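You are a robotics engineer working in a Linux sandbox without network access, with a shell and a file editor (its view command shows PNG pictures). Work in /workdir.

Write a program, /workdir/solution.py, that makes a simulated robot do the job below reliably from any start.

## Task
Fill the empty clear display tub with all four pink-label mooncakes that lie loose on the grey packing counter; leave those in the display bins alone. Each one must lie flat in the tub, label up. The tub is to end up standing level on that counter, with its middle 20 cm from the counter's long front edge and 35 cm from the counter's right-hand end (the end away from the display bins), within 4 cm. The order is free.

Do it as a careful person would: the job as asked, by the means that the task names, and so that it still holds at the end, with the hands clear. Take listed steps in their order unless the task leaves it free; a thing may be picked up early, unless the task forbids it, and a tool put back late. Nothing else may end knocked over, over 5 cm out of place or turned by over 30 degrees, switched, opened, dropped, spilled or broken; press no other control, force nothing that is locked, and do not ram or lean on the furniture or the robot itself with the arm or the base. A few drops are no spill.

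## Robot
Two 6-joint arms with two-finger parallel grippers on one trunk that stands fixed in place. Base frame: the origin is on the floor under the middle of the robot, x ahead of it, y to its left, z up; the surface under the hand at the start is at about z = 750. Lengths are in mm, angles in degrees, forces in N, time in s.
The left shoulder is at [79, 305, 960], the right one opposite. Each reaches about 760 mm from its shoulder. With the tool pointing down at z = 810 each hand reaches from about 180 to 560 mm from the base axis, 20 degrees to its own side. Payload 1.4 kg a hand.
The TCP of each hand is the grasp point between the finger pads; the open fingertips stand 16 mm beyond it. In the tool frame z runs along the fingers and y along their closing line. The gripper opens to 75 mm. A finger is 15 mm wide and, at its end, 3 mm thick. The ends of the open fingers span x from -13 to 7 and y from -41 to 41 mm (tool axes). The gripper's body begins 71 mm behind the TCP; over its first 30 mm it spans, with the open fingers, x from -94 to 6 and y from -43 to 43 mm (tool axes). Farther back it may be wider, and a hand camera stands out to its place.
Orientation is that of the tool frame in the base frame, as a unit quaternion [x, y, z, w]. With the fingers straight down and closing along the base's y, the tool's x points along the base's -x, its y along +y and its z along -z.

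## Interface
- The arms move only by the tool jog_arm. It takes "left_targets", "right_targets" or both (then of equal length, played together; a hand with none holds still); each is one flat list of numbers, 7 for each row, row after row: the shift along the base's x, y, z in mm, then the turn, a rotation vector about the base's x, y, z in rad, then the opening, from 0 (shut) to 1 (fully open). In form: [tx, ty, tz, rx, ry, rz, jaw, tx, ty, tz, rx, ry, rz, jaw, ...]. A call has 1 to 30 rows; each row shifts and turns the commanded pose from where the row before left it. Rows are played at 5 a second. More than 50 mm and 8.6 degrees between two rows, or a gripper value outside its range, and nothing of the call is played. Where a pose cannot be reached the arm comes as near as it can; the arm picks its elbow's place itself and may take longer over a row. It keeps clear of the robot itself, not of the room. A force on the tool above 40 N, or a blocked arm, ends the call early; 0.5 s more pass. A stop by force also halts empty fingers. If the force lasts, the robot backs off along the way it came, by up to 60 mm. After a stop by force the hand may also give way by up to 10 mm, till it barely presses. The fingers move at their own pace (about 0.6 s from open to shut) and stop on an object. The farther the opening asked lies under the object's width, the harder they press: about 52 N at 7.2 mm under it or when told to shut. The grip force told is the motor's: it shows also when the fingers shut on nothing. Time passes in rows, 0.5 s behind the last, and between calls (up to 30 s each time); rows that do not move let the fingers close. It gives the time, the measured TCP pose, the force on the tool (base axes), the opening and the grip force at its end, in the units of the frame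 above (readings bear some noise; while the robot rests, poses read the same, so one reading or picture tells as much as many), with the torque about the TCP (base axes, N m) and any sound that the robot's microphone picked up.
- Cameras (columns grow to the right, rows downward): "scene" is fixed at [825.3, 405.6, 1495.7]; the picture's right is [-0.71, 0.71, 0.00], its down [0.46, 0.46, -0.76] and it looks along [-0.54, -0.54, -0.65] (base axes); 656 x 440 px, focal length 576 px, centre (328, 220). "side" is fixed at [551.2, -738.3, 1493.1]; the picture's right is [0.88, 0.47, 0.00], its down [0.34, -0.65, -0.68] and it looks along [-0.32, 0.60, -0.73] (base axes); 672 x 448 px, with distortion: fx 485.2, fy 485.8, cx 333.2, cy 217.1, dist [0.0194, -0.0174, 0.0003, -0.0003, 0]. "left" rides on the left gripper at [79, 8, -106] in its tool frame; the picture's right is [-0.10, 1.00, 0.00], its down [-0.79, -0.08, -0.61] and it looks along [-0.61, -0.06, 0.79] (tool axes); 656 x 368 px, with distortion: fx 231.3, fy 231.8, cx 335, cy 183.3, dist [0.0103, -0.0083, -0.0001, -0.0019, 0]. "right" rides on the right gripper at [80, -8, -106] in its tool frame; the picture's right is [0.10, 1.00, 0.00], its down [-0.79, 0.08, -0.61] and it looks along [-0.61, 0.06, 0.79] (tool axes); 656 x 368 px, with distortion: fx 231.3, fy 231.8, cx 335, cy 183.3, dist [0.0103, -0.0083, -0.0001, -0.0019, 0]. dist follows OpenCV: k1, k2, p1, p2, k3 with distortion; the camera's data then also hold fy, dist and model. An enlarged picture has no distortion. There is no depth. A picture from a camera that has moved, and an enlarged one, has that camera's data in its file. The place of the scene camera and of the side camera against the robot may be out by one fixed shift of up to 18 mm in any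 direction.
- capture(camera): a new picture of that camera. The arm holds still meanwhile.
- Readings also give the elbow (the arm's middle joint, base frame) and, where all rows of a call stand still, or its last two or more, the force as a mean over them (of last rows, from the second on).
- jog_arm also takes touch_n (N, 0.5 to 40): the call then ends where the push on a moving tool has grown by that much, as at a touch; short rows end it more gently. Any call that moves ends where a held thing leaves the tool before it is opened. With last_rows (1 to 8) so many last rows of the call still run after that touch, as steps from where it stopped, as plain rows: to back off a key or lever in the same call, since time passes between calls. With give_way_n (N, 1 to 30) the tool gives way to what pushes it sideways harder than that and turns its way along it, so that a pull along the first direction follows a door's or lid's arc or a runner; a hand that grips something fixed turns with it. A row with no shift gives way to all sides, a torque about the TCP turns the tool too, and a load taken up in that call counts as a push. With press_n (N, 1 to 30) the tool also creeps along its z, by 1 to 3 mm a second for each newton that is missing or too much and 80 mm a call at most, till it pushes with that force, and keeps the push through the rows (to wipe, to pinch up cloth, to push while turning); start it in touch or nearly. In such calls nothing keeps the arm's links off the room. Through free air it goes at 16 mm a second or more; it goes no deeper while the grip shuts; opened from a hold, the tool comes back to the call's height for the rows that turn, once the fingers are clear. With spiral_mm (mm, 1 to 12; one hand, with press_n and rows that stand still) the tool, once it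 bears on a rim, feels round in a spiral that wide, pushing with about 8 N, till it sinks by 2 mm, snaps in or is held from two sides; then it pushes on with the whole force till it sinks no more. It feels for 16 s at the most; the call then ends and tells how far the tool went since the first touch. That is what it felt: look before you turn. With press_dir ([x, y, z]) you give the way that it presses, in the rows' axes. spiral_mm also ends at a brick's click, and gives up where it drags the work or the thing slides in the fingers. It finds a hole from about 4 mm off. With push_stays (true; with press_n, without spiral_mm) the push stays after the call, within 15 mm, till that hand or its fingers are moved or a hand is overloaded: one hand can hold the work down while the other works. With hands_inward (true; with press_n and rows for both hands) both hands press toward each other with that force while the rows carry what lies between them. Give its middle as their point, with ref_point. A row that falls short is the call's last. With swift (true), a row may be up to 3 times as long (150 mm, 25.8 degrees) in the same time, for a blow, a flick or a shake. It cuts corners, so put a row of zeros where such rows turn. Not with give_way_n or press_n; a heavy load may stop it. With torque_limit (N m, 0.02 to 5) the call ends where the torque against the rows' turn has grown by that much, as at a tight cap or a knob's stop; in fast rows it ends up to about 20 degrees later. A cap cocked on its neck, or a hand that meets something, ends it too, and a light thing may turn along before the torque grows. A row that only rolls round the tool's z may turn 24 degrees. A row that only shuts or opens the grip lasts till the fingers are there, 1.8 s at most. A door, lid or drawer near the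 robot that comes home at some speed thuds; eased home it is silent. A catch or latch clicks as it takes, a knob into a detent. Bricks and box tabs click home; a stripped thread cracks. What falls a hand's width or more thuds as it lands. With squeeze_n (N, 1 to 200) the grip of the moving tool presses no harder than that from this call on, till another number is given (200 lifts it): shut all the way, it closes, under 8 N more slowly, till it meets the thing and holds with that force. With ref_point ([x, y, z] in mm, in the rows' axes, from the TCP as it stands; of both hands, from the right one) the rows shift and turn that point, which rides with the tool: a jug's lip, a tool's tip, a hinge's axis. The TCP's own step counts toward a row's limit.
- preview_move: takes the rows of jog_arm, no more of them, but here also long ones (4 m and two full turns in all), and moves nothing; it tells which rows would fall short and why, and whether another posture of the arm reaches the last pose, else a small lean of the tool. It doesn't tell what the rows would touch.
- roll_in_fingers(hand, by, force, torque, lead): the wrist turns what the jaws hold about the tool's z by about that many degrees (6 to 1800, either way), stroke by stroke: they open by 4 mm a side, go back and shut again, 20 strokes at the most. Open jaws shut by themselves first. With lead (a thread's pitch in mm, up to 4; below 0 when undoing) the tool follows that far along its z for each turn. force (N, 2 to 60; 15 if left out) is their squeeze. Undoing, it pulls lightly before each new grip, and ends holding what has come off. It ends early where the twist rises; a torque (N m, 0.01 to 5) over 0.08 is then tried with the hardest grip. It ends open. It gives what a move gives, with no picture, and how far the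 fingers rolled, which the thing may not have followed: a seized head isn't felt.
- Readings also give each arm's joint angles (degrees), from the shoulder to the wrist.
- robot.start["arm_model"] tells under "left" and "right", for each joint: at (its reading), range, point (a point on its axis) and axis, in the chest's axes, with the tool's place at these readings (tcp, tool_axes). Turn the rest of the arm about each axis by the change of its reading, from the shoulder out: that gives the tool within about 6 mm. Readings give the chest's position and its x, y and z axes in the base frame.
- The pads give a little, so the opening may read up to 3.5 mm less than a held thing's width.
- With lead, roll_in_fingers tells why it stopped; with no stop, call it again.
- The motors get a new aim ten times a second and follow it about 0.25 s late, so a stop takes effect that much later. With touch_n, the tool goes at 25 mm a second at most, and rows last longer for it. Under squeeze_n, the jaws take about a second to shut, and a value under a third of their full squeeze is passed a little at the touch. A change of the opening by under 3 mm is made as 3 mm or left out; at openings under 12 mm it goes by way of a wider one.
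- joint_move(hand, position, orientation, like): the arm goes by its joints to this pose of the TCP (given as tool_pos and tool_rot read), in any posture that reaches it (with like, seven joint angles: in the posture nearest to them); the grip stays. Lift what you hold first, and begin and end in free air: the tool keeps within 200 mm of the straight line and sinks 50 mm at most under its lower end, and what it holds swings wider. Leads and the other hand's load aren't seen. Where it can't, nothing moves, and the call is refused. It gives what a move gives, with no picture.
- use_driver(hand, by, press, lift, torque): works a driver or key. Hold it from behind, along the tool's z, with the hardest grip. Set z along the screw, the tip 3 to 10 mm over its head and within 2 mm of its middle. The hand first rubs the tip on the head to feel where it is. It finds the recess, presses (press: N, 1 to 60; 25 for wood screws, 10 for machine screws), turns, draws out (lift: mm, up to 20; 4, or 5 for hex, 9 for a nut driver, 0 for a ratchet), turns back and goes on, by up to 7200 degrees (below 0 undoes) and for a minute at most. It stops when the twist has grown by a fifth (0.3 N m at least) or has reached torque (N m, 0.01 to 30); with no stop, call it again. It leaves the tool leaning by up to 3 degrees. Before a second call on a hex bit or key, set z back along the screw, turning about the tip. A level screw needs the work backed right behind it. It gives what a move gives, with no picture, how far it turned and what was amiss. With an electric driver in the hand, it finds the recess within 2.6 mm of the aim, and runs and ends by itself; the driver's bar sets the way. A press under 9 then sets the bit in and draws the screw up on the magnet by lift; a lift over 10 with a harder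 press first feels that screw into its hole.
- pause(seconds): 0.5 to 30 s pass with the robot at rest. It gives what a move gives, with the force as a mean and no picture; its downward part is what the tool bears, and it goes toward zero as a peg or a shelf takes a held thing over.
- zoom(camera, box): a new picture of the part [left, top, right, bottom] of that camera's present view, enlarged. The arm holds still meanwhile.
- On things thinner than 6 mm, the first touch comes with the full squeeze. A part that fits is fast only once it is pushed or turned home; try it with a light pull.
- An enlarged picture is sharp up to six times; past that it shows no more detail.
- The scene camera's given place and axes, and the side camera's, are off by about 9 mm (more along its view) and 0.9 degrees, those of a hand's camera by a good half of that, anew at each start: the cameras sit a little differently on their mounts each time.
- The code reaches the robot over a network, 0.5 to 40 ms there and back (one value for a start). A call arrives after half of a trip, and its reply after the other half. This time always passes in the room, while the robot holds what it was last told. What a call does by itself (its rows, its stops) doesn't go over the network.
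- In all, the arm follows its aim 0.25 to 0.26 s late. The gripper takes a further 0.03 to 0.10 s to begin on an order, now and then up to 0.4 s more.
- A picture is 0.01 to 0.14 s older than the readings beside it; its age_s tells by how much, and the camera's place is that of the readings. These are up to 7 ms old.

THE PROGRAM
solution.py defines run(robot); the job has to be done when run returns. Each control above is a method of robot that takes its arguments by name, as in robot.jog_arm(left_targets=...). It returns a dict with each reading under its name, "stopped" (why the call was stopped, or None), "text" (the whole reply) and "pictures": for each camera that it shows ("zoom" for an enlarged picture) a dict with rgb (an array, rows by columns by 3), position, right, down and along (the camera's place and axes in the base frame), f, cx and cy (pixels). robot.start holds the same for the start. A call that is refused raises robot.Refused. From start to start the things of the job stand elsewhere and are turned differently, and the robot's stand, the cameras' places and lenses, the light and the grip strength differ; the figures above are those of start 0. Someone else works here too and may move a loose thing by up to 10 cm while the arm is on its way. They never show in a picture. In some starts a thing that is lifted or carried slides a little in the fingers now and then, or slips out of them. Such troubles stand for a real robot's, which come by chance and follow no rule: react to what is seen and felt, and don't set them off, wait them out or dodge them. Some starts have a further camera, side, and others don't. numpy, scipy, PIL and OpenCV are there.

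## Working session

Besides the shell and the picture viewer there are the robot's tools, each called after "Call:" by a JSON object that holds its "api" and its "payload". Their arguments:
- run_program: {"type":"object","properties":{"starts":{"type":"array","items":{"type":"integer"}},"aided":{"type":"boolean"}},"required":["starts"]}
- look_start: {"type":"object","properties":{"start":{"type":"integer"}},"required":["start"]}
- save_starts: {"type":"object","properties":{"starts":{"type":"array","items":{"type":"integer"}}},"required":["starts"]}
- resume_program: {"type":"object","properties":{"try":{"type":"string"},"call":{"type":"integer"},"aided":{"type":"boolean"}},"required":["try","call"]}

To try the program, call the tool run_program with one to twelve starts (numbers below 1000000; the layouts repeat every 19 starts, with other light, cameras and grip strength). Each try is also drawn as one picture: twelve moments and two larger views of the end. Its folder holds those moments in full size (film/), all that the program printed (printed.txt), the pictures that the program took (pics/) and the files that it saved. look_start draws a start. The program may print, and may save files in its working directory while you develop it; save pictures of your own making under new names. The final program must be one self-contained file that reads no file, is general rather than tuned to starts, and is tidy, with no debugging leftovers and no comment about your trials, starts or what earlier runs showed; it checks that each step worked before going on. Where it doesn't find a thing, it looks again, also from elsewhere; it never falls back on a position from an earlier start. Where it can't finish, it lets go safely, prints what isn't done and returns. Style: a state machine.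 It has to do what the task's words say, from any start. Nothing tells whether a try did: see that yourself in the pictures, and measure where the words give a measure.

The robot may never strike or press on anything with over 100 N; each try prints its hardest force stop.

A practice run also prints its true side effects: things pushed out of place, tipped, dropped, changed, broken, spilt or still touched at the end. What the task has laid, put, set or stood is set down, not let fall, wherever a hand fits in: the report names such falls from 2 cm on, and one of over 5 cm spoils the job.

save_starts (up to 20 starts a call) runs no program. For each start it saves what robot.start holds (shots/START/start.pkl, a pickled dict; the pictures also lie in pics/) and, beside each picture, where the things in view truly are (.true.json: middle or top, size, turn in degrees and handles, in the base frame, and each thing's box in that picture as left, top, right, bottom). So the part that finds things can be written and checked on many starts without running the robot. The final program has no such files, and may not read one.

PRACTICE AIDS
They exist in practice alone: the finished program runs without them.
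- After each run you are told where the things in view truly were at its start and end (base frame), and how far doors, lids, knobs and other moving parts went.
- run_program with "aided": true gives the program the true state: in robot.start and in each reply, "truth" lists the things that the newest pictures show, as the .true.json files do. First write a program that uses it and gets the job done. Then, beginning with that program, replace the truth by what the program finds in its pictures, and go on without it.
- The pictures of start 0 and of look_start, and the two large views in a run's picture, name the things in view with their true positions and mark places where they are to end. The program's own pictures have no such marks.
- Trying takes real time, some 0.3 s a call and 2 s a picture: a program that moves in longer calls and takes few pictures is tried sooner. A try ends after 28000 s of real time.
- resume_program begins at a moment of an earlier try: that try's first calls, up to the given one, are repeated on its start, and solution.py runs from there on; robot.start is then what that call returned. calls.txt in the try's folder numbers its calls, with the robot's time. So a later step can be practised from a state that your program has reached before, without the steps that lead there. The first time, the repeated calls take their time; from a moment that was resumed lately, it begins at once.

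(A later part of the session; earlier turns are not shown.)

View /workdir/tmp/end028c.png

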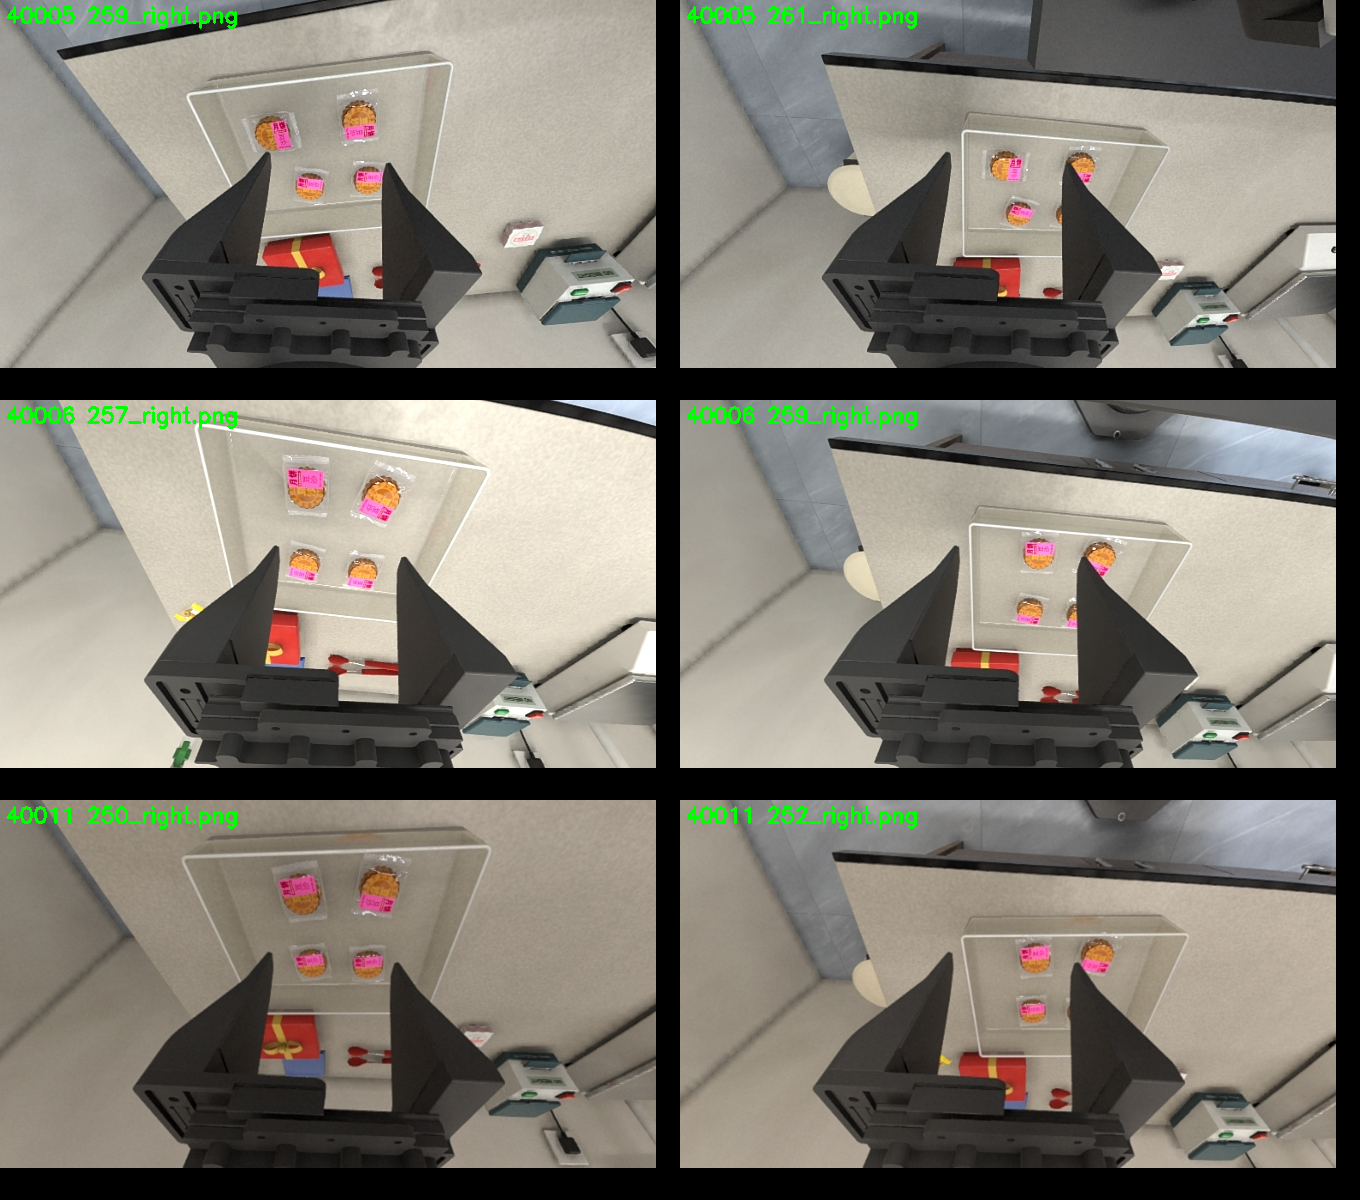

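View /workdir/tmp/g40004.png

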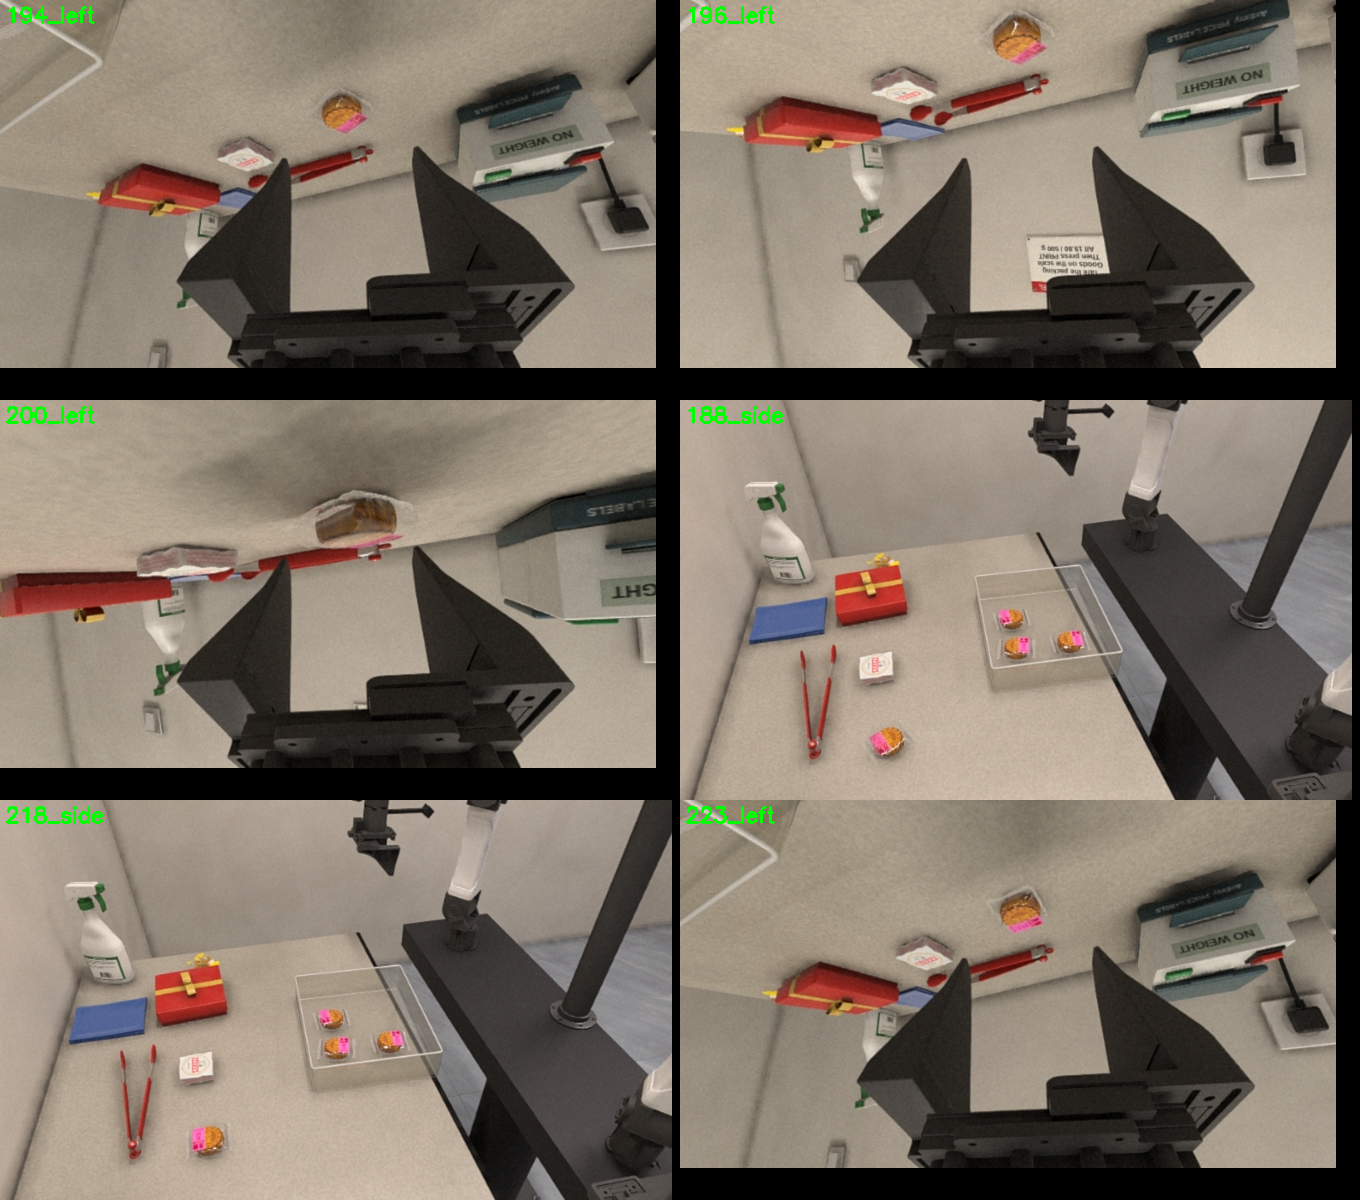

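Call:
{"api": "run_program", "payload": {"starts": [40012,40013,40014,40015,40016,40017,40018,51231,62347,73459,84563,95677]}}

```text
start 40012: the program ran to its end; ended at 338 s after 235 calls; force stops 0; side effects: none; picture: runs/029_start40012/film.png
truly, at the start (base frame, mm): mooncake middle [275.0, 211.0, 762.0], turned 131.0 degrees; clear display tub top [346.0, -129.0, 754.0], turned 90.0 degrees; mooncake middle [391.0, 209.0, 762.0], turned -165.0 degrees; mooncake middle [319.0, -527.0, 762.0], turned 155.0 degrees; mooncake middle [636.0, 154.0, 762.0], turned 43.0 degrees; clear display tub middle [346.0, -129.0, 787.0], turned 90.0 degrees; packing counter top [630.0, 185.0, 750.0], turned -90.0 degrees
truly, at the end (base frame, mm): mooncake middle [487.0, -215.0, 766.0]; clear display tub top [433.0, -263.0, 754.0], turned 90.0 degrees; mooncake middle [376.0, -213.0, 766.0]; mooncake middle [369.0, -314.0, 766.0]; mooncake middle [473.0, -324.0, 766.0]; clear display tub middle [433.0, -263.0, 787.0], turned 90.0 degrees; packing counter top [630.0, 185.0, 750.0], turned -90.0 degrees; shop scale tare button middle [577.0, 515.0, 814.0], slid to -0.0 (shut 0.0, open 2.0)
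truly, parts that move: shop scale tare button slides from 0 (shut) to 2 (open) mm: -0 at the start, -0 to -0 on the way, -0 at the end; right counter cupboard door turns from 0 (shut) to 108 (open) degrees: 0 at the start, 0 to 0 on the way, 0 at the end; left counter cupboard door turns from 0 (shut) to 108 (open) degrees: 0 at the start, 0 to 0 on the way, 0 at the end; printer power switch turns from -10 (shut) to 10 (open) degrees: 10 at the start, 10 to 10 on the way, 10 at the end; printer cover turns from 0 (shut) to 105 (open) degrees: -0 at the start, -0 to -0 on the way, -0 at the end; green print button slides from 0 (shut) to 3 (open) mm: -0 at the start, -0 to -0 on the way, -0 at the end
reach: the cake does not show before the fingers
grip: the fingers have not passed beside the cake
Done: the four cakes lie in the tub, and it stands at its place.

start 40013: the program ran to its end; ended at 439 s after 293 calls; force stops 0; side effects: none; picture: runs/029_start40013/film.png
truly, at the start (base frame, mm): mooncake middle [242.0, 206.0, 762.0], turned -14.0 degrees; clear display tub top [343.0, -71.0, 754.0], turned 87.0 degrees; mooncake middle [370.0, 274.0, 762.0], turned -94.0 degrees; mooncake middle [290.0, -319.0, 762.0], turned 155.0 degrees; mooncake middle [577.0, 259.0, 762.0], turned 145.0 degrees; clear display tub middle [343.0, -71.0, 787.0], turned 87.0 degrees; packing counter top [580.0, 135.0, 750.0], turned -90.0 degrees
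truly, at the end (base frame, mm): mooncake middle [335.0, -243.0, 766.0]; clear display tub top [385.0, -305.0, 754.0], turned 86.0 degrees; mooncake middle [449.0, -255.0, 766.0]; mooncake middle [328.0, -350.0, 766.0]; mooncake middle [453.0, -356.0, 766.0]; clear display tub middle [385.0, -305.0, 787.0], turned 86.0 degrees; packing counter top [580.0, 135.0, 750.0], turned -90.0 degrees; shop scale tare button middle [527.0, 465.0, 814.0], slid to -0.0 (shut 0.0, open 2.0)
truly, parts that move: shop scale tare button slides from 0 (shut) to 2 (open) mm: -0 at the start, -0 to -0 on the way, -0 at the end; printer power switch turns from -10 (shut) to 10 (open) degrees: 10 at the start, 10 to 10 on the way, 10 at the end; green print button slides from 0 (shut) to 3 (open) mm: -0 at the start, -0 to -0 on the way, -0 at the end; printer cover turns from 0 (shut) to 105 (open) degrees: -0 at the start, -0 to -0 on the way, -0 at the end
reach: the cake does not show before the fingers
Done: the four cakes lie in the tub, and it stands at its place.

start 40014: the program ran to its end; ended at 367 s after 255 calls; force stops 0; side effects: none; picture: runs/029_start40014/film.png
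truly, at the start (base frame, mm): mooncake middle [368.0, 69.0, 762.0], turned -13.0 degrees; clear display tub top [393.0, -226.0, 754.0], turned 11.0 degrees; mooncake middle [410.0, -21.0, 762.0], turned 0.0 degrees; mooncake middle [278.0, -479.0, 762.0], turned -26.0 degrees; mooncake middle [492.0, 98.0, 762.0], turned 156.0 degrees; clear display tub middle [393.0, -226.0, 787.0], turned 11.0 degrees; packing counter top [580.0, 85.0, 750.0], turned -90.0 degrees; red-label pastry middle [670.0, -221.0, 762.0], turned -90.0 degrees
truly, at the end (base frame, mm): mooncake middle [421.0, -280.0, 766.0]; clear display tub top [385.0, -345.0, 754.0], turned 11.0 degrees; mooncake middle [440.0, -403.0, 766.0]; mooncake middle [349.0, -419.0, 766.0]; mooncake middle [331.0, -297.0, 766.0]; clear display tub middle [385.0, -345.0, 787.0], turned 11.0 degrees; packing counter top [580.0, 85.0, 750.0], turned -90.0 degrees; shop scale tare button middle [527.0, 415.0, 814.0], slid to -0.0 (shut 0.0, open 2.0)
truly, parts that move: shop scale tare button slides from 0 (shut) to 2 (open) mm: -0 at the start, -0 to -0 on the way, -0 at the end; green print button slides from 0 (shut) to 3 (open) mm: -0 at the start, -0 to -0 on the way, -0 at the end; printer power switch turns from -10 (shut) to 10 (open) degrees: 10 at the start, 10 to 10 on the way, 10 at the end; printer cover turns from 0 (shut) to 105 (open) degrees: -0 at the start, -0 to -0 on the way, -0 at the end; right counter cupboard door turns from 0 (shut) to 108 (open) degrees: 0 at the start, 0 to 0 on the way, 0 at the end
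Done: the four cakes lie in the tub, and it stands at its place.

start 40015: the program ran to its end; ended at 303 s after 227 calls; force stops 0; side effects: none; picture: runs/029_start40015/film.png
truly, at the start (base frame, mm): mooncake middle [402.0, 100.0, 762.0], turned -161.0 degrees; clear display tub top [431.0, -238.0, 754.0], turned -12.0 degrees; mooncake middle [518.0, -14.0, 762.0], turned 12.0 degrees; mooncake middle [277.0, -563.0, 762.0], turned -7.0 degrees; mooncake middle [653.0, 25.0, 762.0], turned 128.0 degrees; clear display tub middle [431.0, -238.0, 787.0], turned -12.0 degrees; packing counter top [630.0, 85.0, 750.0], turned -90.0 degrees
truly, at the end (base frame, mm): mooncake middle [468.0, -421.0, 766.0]; clear display tub top [430.0, -346.0, 754.0], turned -11.0 degrees; mooncake middle [491.0, -297.0, 766.0]; mooncake middle [372.0, -391.0, 766.0]; mooncake middle [373.0, -291.0, 766.0]; clear display tub middle [430.0, -346.0, 787.0], turned -11.0 degrees; packing counter top [630.0, 85.0, 750.0], turned -90.0 degrees; shop scale tare button middle [577.0, 415.0, 814.0], slid to -0.0 (shut 0.0, open 2.0)
truly, parts that move: shop scale tare button slides from 0 (shut) to 2 (open) mm: -0 at the start, -0 to -0 on the way, -0 at the end; right counter cupboard door turns from 0 (shut) to 108 (open) degrees: 0 at the start, 0 to 0 on the way, 0 at the end; left counter cupboard door turns from 0 (shut) to 108 (open) degrees: 0 at the start, 0 to 0 on the way, 0 at the end; green print button slides from 0 (shut) to 3 (open) mm: -0 at the start, -0 to -0 on the way, -0 at the end; printer power switch turns from -10 (shut) to 10 (open) degrees: 10 at the start, 10 to 10 on the way, 10 at the end; printer cover turns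 from 0 (shut) to 105 (open) degrees: -0 at the start, -0 to -0 on the way, -0 at the end
Done: the four cakes lie in the tub, and it stands at its place.

start 40016: the program ran to its end; ended at 273 s after 202 calls; force stops 0; side effects: none; picture: runs/029_start40016/film.png
truly, at the start (base frame, mm): mooncake middle [363.0, 265.0, 762.0], turned -104.0 degrees; clear display tub top [371.0, -94.0, 754.0], turned -88.0 degrees; mooncake middle [475.0, 192.0, 762.0], turned 15.0 degrees; mooncake middle [407.0, -417.0, 762.0], turned -177.0 degrees; mooncake middle [736.0, 137.0, 762.0], turned -45.0 degrees; clear display tub middle [371.0, -94.0, 787.0], turned -88.0 degrees; packing counter top [630.0, 185.0, 750.0], turned -90.0 degrees; shop scale tare button middle [577.0, 515.0, 814.0], slid to -0.0 (shut 0.0, open 2.0)
truly, at the end (base frame, mm): mooncake middle [377.0, -197.0, 766.0]; clear display tub top [432.0, -246.0, 754.0], turned -88.0 degrees; mooncake middle [487.0, -198.0, 766.0]; mooncake middle [370.0, -295.0, 766.0]; mooncake middle [500.0, -305.0, 766.0]; clear display tub middle [432.0, -246.0, 787.0], turned -88.0 degrees; packing counter top [630.0, 185.0, 750.0], turned -90.0 degrees
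truly, parts that move: shop scale tare button slides from 0 (shut) to 2 (open) mm: -0 at the start, -0 to -0 on the way, -0 at the end; right counter cupboard door turns from 0 (shut) to 108 (open) degrees: 0 at the start, 0 to 0 on the way, 0 at the end; left counter cupboard door turns from 0 (shut) to 108 (open) degrees: 0 at the start, 0 to 0 on the way, 0 at the end; green print button slides from 0 (shut) to 3 (open) mm: -0 at the start, -0 to -0 on the way, -0 at the end; printer power switch turns from -10 (shut) to 10 (open) degrees: 10 at the start, 10 to 10 on the way, 10 at the end; printer cover turns from 0 (shut) to 105 (open) degrees: -0 at the start, -0 to -0 on the way, -0 at the end
Done: the four cakes lie in the tub, and it stands at its place.

start 40017: the program ran to its end; ended at 280 s after 198 calls; force stops 0; side effects: none; picture: runs/029_start40017/film.png
truly, at the start (base frame, mm): mooncake middle [283.0, 387.0, 762.0], turned 149.0 degrees; clear display tub top [458.0, 2.0, 754.0], turned 83.0 degrees; mooncake middle [391.0, 270.0, 762.0], turned -173.0 degrees; mooncake middle [281.0, -327.0, 762.0], turned -76.0 degrees; mooncake middle [571.0, 277.0, 762.0], turned -155.0 degrees; clear display tub middle [458.0, 2.0, 787.0], turned 83.0 degrees; packing counter top [630.0, 135.0, 750.0], turned -90.0 degrees
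truly, at the end (base frame, mm): mooncake middle [375.0, -260.0, 766.0]; clear display tub top [433.0, -313.0, 754.0], turned 83.0 degrees; mooncake middle [362.0, -348.0, 766.0]; mooncake middle [488.0, -370.0, 766.0]; mooncake middle [503.0, -273.0, 766.0]; clear display tub middle [433.0, -313.0, 787.0], turned 83.0 degrees; packing counter top [630.0, 135.0, 750.0], turned -90.0 degrees; shop scale tare button middle [577.0, 465.0, 814.0], slid to -0.0 (shut 0.0, open 2.0)
truly, parts that move: shop scale tare button slides from 0 (shut) to 2 (open) mm: -0 at the start, -0 to -0 on the way, -0 at the end; printer power switch turns from -10 (shut) to 10 (open) degrees: 10 at the start, 10 to 10 on the way, 10 at the end; green print button slides from 0 (shut) to 3 (open) mm: -0 at the start, -0 to -0 on the way, -0 at the end; left counter cupboard door turns from 0 (shut) to 108 (open) degrees: 0 at the start, 0 to 0 on the way, 0 at the end; second counter drawer slides from 0 (shut) to 475 (open) mm: 0 at the start, 0 to 0 on the way, 0 at the end; printer cover turns from 0 (shut) to 105 (open) degrees: -0 at the start, -0 to -0 on the way, -0 at the end; top counter drawer slides from 0 (shut) to 475 (open) mm: 0 at the start, 0 to 0 on the way, 0 at the end
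Done: the four cakes lie in the tub, and it stands at its place.

start 40018: the program ran to its end; ended at 325 s after 225 calls; force stops 0; side effects: none; picture: runs/029_start40018/film.png
truly, at the start (base frame, mm): mooncake middle [303.0, 290.0, 762.0], turned -93.0 degrees; clear display tub top [485.0, -94.0, 754.0], turned 175.0 degrees; mooncake middle [417.0, 307.0, 762.0], turned 132.0 degrees; mooncake middle [350.0, -293.0, 762.0], turned -18.0 degrees; mooncake middle [566.0, 203.0, 762.0], turned 105.0 degrees; clear display tub middle [485.0, -94.0, 787.0], turned 175.0 degrees; packing counter top [630.0, 85.0, 750.0], turned -90.0 degrees; shop scale tare button middle [577.0, 415.0, 814.0], slid to -0.0 (shut 0.0, open 2.0)
truly, at the end (base frame, mm): mooncake middle [504.0, -281.0, 766.0]; clear display tub top [436.0, -358.0, 754.0], turned 175.0 degrees; mooncake middle [393.0, -298.0, 766.0]; mooncake middle [481.0, -413.0, 766.0]; mooncake middle [381.0, -425.0, 766.0]; clear display tub middle [436.0, -358.0, 787.0], turned 175.0 degrees; packing counter top [630.0, 85.0, 750.0], turned -90.0 degrees; shop scale tare button middle [577.0, 415.0, 814.0], slid to -0.0 (shut 0.0, open 2.0)
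truly, parts that move: shop scale tare button slides from 0 (shut) to 2 (open) mm: -0 at the start, -0 to -0 on the way, -0 at the end; top counter drawer slides from 0 (shut) to 475 (open) mm: 0 at the start, 0 to 0 on the way, 0 at the end; printer power switch turns from -10 (shut) to 10 (open) degrees: 10 at the start, 10 to 10 on the way, 10 at the end; second counter drawer slides from 0 (shut) to 475 (open) mm: 0 at the start, 0 to 0 on the way, 0 at the end; third counter drawer slides from 0 (shut) to 475 (open) mm: 0 at the start, 0 to 0 on the way, 0 at the end; green print button slides from 0 (shut) to 3 (open) mm: -0 at the start, -0 to -0 on the way, -0 at the end; left counter cupboard door turns from 0 (shut) to 108 (open) degrees: 0 at the start, 0 to 0 on the way, 0 at the end; printer cover turns from 0 (shut) to 105 (open) degrees: -0 at the start, -0 to -0 on the way, -0 at the end
reach: the cake does not show before the fingers
Done: the four cakes lie in the tub, and it stands at its place.

start 51231: the program ran to its end; ended at 297 s after 198 calls; force stops 0; side effects: none; picture: runs/029_start51231/film.png
truly, at the start (base frame, mm): mooncake middle [390.0, 196.0, 762.0], turned -2.0 degrees; clear display tub top [476.0, -32.0, 754.0], turned 7.0 degrees; mooncake middle [496.0, 231.0, 762.0], turned -117.0 degrees; mooncake middle [461.0, -255.0, 762.0], turned -52.0 degrees; mooncake middle [672.0, 319.0, 762.0], turned -143.0 degrees; clear display tub middle [476.0, -32.0, 787.0], turned 7.0 degrees; packing counter top [680.0, 185.0, 750.0], turned -90.0 degrees
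truly, at the end (base frame, mm): mooncake middle [531.0, -180.0, 766.0]; clear display tub top [486.0, -244.0, 754.0], turned 8.0 degrees; mooncake middle [432.0, -187.0, 766.0]; mooncake middle [554.0, -274.0, 766.0]; mooncake middle [447.0, -316.0, 766.0]; clear display tub middle [486.0, -244.0, 787.0], turned 8.0 degrees; packing counter top [680.0, 185.0, 750.0], turned -90.0 degrees
truly, parts that move: shop scale tare button slides from 0 (shut) to 2 (open) mm: -0 at the start, -0 to -0 on the way, -0 at the end; left counter cupboard door turns from 0 (shut) to 108 (open) degrees: 0 at the start, 0 to 0 on the way, 0 at the end; green print button slides from 0 (shut) to 3 (open) mm: -0 at the start, -0 to -0 on the way, -0 at the end; printer power switch turns from -10 (shut) to 10 (open) degrees: 10 at the start, 10 to 10 on the way, 10 at the end; printer cover turns from 0 (shut) to 105 (open) degrees: -0 at the start, -0 to -0 on the way, -0 at the end
Done: the four cakes lie in the tub, and it stands at its place.

start 62347: the program ran to its end; ended at 328 s after 222 calls; force stops 0; side effects: none; picture: runs/029_start62347/film.png
truly, at the start (base frame, mm): mooncake middle [404.0, 267.0, 762.0], turned 69.0 degrees; clear display tub top [459.0, -53.0, 754.0], turned 8.0 degrees; mooncake middle [540.0, 187.0, 762.0], turned -68.0 degrees; mooncake middle [349.0, -399.0, 762.0], turned 118.0 degrees; mooncake middle [659.0, 255.0, 762.0], turned 115.0 degrees; clear display tub middle [459.0, -53.0, 787.0], turned 8.0 degrees; packing counter top [680.0, 185.0, 750.0], turned -90.0 degrees
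truly, at the end (base frame, mm): mooncake middle [421.0, -207.0, 766.0]; clear display tub top [481.0, -258.0, 754.0], turned 9.0 degrees; mooncake middle [520.0, -188.0, 766.0]; mooncake middle [546.0, -289.0, 766.0]; mooncake middle [443.0, -333.0, 766.0]; clear display tub middle [481.0, -258.0, 787.0], turned 9.0 degrees; packing counter top [680.0, 185.0, 750.0], turned -90.0 degrees
truly, parts that move: right counter cupboard door turns from 0 (shut) to 108 (open) degrees: 0 at the start, 0 to 0 on the way, 0 at the end; left counter cupboard door turns from 0 (shut) to 108 (open) degrees: 0 at the start, 0 to 0 on the way, 0 at the end; shop scale tare button slides from 0 (shut) to 2 (open) mm: -0 at the start, -0 to -0 on the way, -0 at the end; green print button slides from 0 (shut) to 3 (open) mm: -0 at the start, -0 to -0 on the way, -0 at the end; printer power switch turns from -10 (shut) to 10 (open) degrees: 10 at the start, 10 to 10 on the way, 10 at the end; printer cover turns from 0 (shut) to 105 (open) degrees: -0 at the start, -0 to -0 on the way, -0 at the end
reach: the cake does not show before the fingers
Done: the four cakes lie in the tub, and it stands at its place.

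start 73459: the program ran to its end; ended at 370 s after 246 calls; force stops 0; side effects: none; picture: runs/029_start73459/film.png
truly, at the start (base frame, mm): mooncake middle [266.0, 151.0, 762.0], turned 177.0 degrees; clear display tub top [410.0, -129.0, 754.0], turned 11.0 degrees; mooncake middle [466.0, 224.0, 762.0], turned 57.0 degrees; mooncake middle [329.0, -364.0, 762.0], turned 170.0 degrees; mooncake middle [579.0, 237.0, 762.0], turned 109.0 degrees; clear display tub middle [410.0, -129.0, 787.0], turned 11.0 degrees; packing counter top [630.0, 135.0, 750.0], turned -90.0 degrees
truly, at the end (base frame, mm): mooncake middle [367.0, -245.0, 766.0]; clear display tub top [433.0, -299.0, 754.0], turned 12.0 degrees; mooncake middle [399.0, -376.0, 766.0]; mooncake middle [490.0, -349.0, 766.0]; mooncake middle [474.0, -238.0, 766.0]; clear display tub middle [433.0, -299.0, 787.0], turned 12.0 degrees; packing counter top [630.0, 135.0, 750.0], turned -90.0 degrees; shop scale tare button middle [577.0, 465.0, 814.0], slid to -0.0 (shut 0.0, open 2.0)
truly, parts that move: shop scale tare button slides from 0 (shut) to 2 (open) mm: -0 at the start, -0 to -0 on the way, -0 at the end; printer power switch turns from -10 (shut) to 10 (open) degrees: 10 at the start, 10 to 10 on the way, 10 at the end; green print button slides from 0 (shut) to 3 (open) mm: -0 at the start, -0 to -0 on the way, -0 at the end; left counter cupboard door turns from 0 (shut) to 108 (open) degrees: 0 at the start, 0 to 0 on the way, 0 at the end; right counter cupboard door turns from 0 (shut) to 108 (open) degrees: 0 at the start, 0 to 0 on the way, 0 at the end; printer cover turns from 0 (shut) to 105 (open) degrees: -0 at the start, -0 to -0 on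 the way, -0 at the end
Done: the four cakes lie in the tub, and it stands at its place.

start 84563: the program ran to its end; ended at 275 s after 195 calls; force stops 0; side effects: none; picture: runs/029_start84563/film.png
truly, at the start (base frame, mm): mooncake middle [286.0, 248.0, 762.0], turned 173.0 degrees; clear display tub top [405.0, -57.0, 754.0], turned -78.0 degrees; mooncake middle [504.0, 230.0, 762.0], turned 25.0 degrees; mooncake middle [274.0, -430.0, 762.0], turned 166.0 degrees; mooncake middle [637.0, 264.0, 762.0], turned -31.0 degrees; clear display tub middle [405.0, -57.0, 787.0], turned -78.0 degrees; packing counter top [630.0, 185.0, 750.0], turned -90.0 degrees
truly, at the end (base frame, mm): mooncake middle [367.0, -208.0, 766.0]; clear display tub top [435.0, -245.0, 754.0], turned -79.0 degrees; mooncake middle [480.0, -187.0, 766.0]; mooncake middle [382.0, -307.0, 766.0]; mooncake middle [484.0, -306.0, 766.0]; clear display tub middle [435.0, -245.0, 787.0], turned -79.0 degrees; packing counter top [630.0, 185.0, 750.0], turned -90.0 degrees; shop scale tare button middle [577.0, 515.0, 814.0], slid to -0.0 (shut 0.0, open 2.0)
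truly, parts that move: shop scale tare button slides from 0 (shut) to 2 (open) mm: -0 at the start, -0 to -0 on the way, -0 at the end; left counter cupboard door turns from 0 (shut) to 108 (open) degrees: 0 at the start, 0 to 0 on the way, 0 at the end; green print button slides from 0 (shut) to 3 (open) mm: -0 at the start, -0 to -0 on the way, -0 at the end; printer power switch turns from -10 (shut) to 10 (open) degrees: 10 at the start, 10 to 10 on the way, 10 at the end; printer cover turns from 0 (shut) to 105 (open) degrees: -0 at the start, -0 to -0 on the way, -0 at the end; right counter cupboard door turns from 0 (shut) to 108 (open) degrees: 0 at the start, 0 to 0 on the way, 0 at the end
Done: the four cakes lie in the tub, and it stands at its place.

start 95677: the program ran to its end; ended at 345 s after 239 calls; force stops 0; side effects: none; picture: runs/029_start95677/film.png
truly, at the start (base frame, mm): mooncake middle [313.0, 162.0, 762.0], turned 58.0 degrees; clear display tub top [376.0, -188.0, 754.0], turned -88.0 degrees; mooncake middle [483.0, 34.0, 762.0], turned -88.0 degrees; mooncake middle [421.0, -409.0, 762.0], turned 0.0 degrees; mooncake middle [636.0, 181.0, 762.0], turned 161.0 degrees; clear display tub middle [376.0, -188.0, 787.0], turned -88.0 degrees; packing counter top [630.0, 135.0, 750.0], turned -90.0 degrees; shop scale tare button middle [577.0, 465.0, 814.0], slid to -0.0 (shut 0.0, open 2.0)
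truly, at the end (base frame, mm): mooncake middle [493.0, -356.0, 766.0]; clear display tub top [431.0, -311.0, 754.0], turned -87.0 degrees; mooncake middle [496.0, -256.0, 766.0]; mooncake middle [371.0, -361.0, 766.0]; mooncake middle [387.0, -247.0, 766.0]; clear display tub middle [431.0, -311.0, 787.0], turned -87.0 degrees; packing counter top [630.0, 135.0, 750.0], turned -90.0 degrees
truly, parts that move: shop scale tare button slides from 0 (shut) to 2 (open) mm: -0 at the start, -0 to -0 on the way, -0 at the end; left counter cupboard door turns from 0 (shut) to 108 (open) degrees: 0 at the start, 0 to 0 on the way, 0 at the end; right counter cupboard door turns from 0 (shut) to 108 (open) degrees: 0 at the start, 0 to 0 on the way, 0 at the end; green print button slides from 0 (shut) to 3 (open) mm: -0 at the start, -0 to -0 on the way, -0 at the end; printer power switch turns from -10 (shut) to 10 (open) degrees: 10 at the start, 10 to 10 on the way, 10 at the end; printer cover turns from 0 (shut) to 105 (open) degrees: -0 at the start, -0 to -0 on the way, -0 at the end
reach: the cake does not show before the fingers
Done: the four cakes lie in the tub, and it stands at its place.
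```

```bash
cd /workdir && python3 - <<'EOF'
import glob,cv2,numpy as np
ims=[]
for d in sorted(glob.glob('runs/029_start*')):
    f=sorted(glob.glob(d+'/pics/*_right.png'))[-2]
    im=cv2.imread(f)
    h,w=im.shape[:2]
    c=np.zeros((260,420,3),np.uint8); p=im[:260,max(0,w//2-210):w//2+210]; c[:p.shape[0],:p.shape[1]]=p
    c=cv2.resize(c,None,fx=1.3,fy=1.3,interpolation=cv2.INTER_CUBIC)
    cv2.putText(c,d.split('start')[1]+' '+f.split('/')[-1],(5,22),0,0.7,(0,255,0),2)
    ims.append(c)
cv2.imwrite('tmp/end029.png',np.vstack([np.hstack(ims[i:i+3]) for i in range(0,12,3)]))
EOF
cmp solution.py bak/solution_final_b.py && cmp solution.py runs/029_start95677/solution.py && cmp solution.py runs/028_start40000/solution.py && echo same
grep -nE "open\(|pickle|truth|imwrite|import |aided|TODO|DEBUG" solution.py; grep -c "" solution.py; for d in runs/028_start* runs/029_start*; do echo "$d: $(grep -v '^Done' $d/printed.txt | tr '\n' '|')"; done
```

```text
same
8:import copy
9:from dataclasses import dataclass, field, replace
11:import cv2
12:import numpy as np
13:from scipy.optimize import least_squares, linear_sum_assignment
14:from scipy.spatial import cKDTree
15:from scipy.spatial.transform import Rotation
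1667
runs/028_start40000: 
runs/028_start40001: 
runs/028_start40002: 
runs/028_start40003: reach: the cake does not show before the fingers|
runs/028_start40004: grip: the cake is not in the fingers|
runs/028_start40005: 
runs/028_start40006: reach: the cake does not show before the fingers|
runs/028_start40007: reach: the cake does not show before the fingers|
runs/028_start40008: 
runs/028_start40009: reach: the cake does not show before the fingers|
runs/028_start40010: 
runs/028_start40011: 
runs/029_start40012: reach: the cake does not show before the fingers|grip: the fingers have not passed beside the cake|
runs/029_start40013: reach: the cake does not show before the fingers|
runs/029_start40014: 
runs/029_start40015: 
runs/029_start40016: 
runs/029_start40017: 
runs/029_start40018: reach: the cake does not show before the fingers|
runs/029_start51231: 
runs/029_start62347: reach: the cake does not show before the fingers|
runs/029_start73459: 
runs/029_start84563: 
runs/029_start95677: reach: the cake does not show before the fingers|
```

View /workdir/tmp/end029.png

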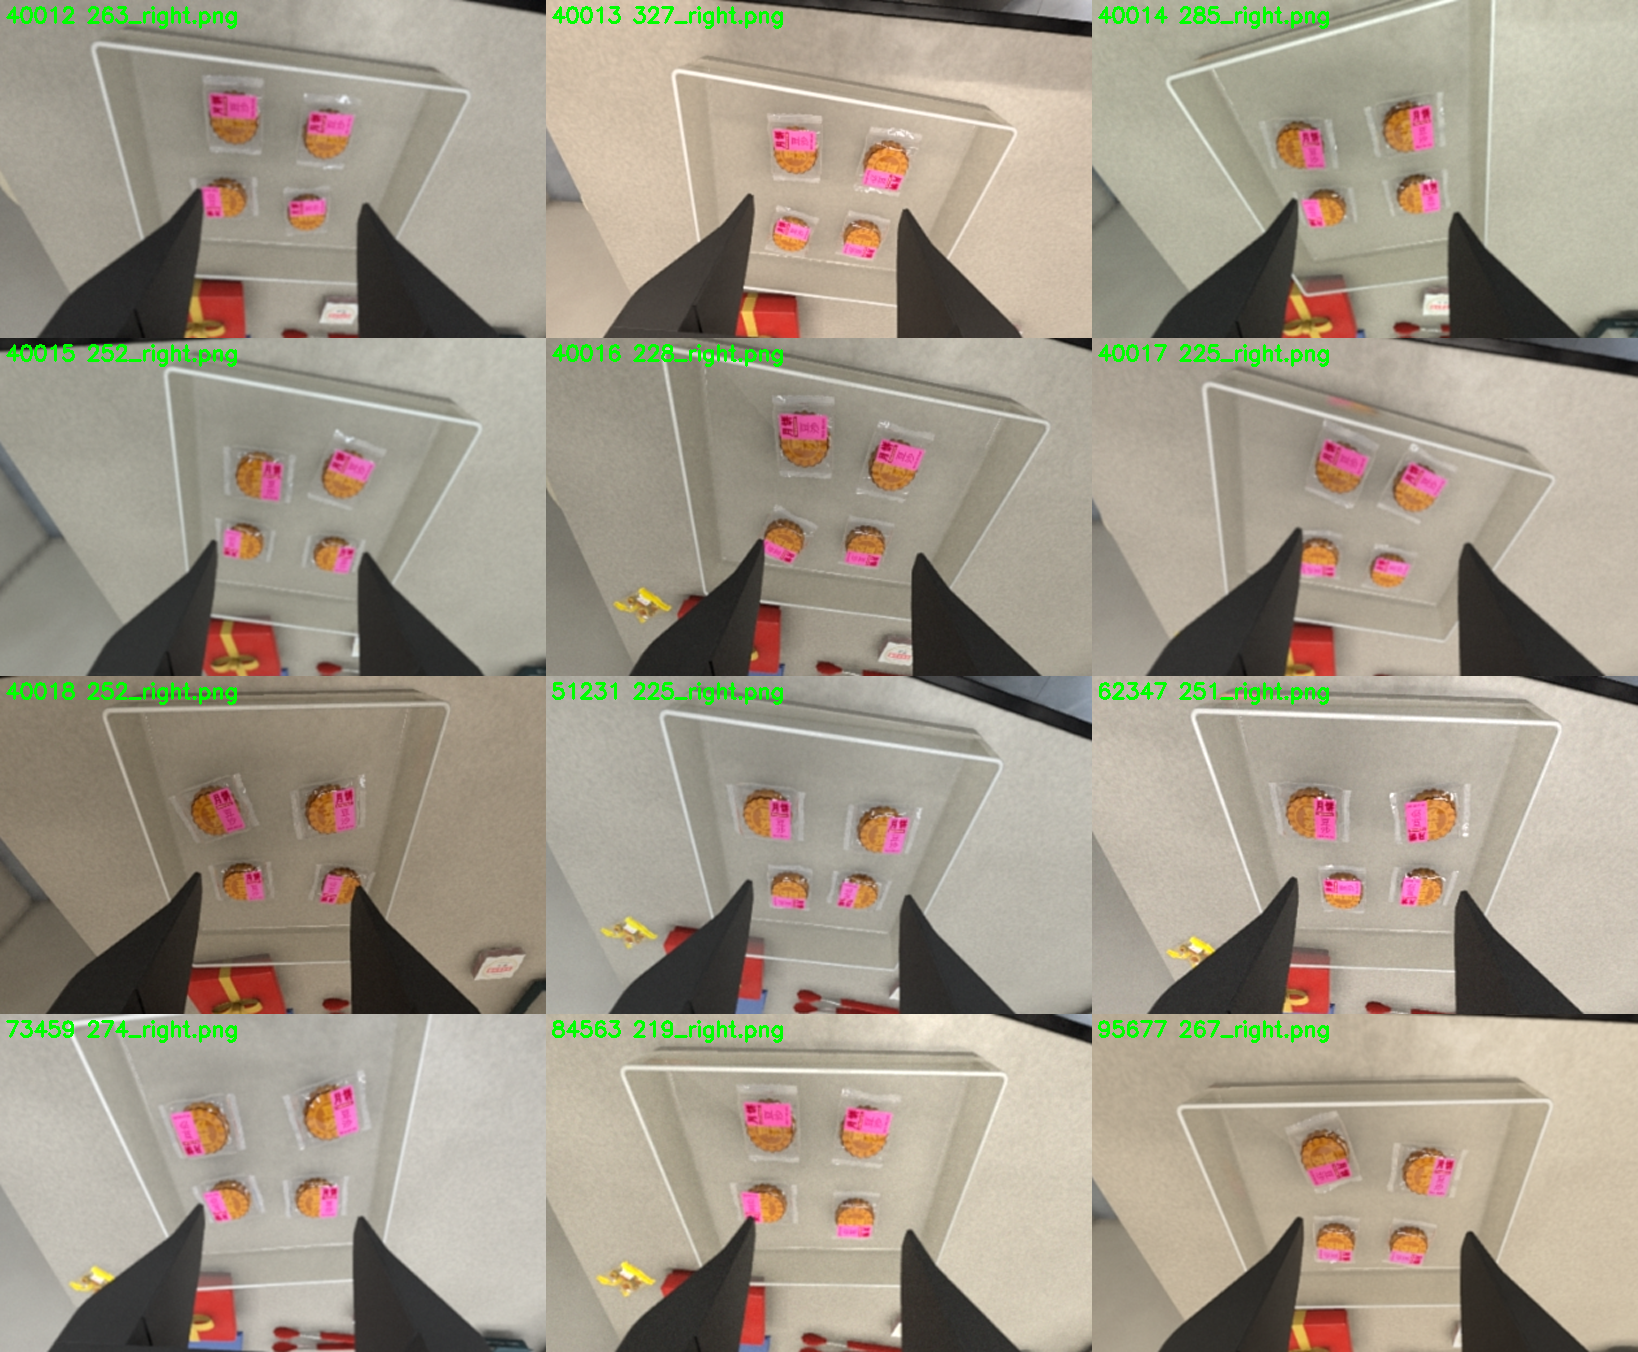

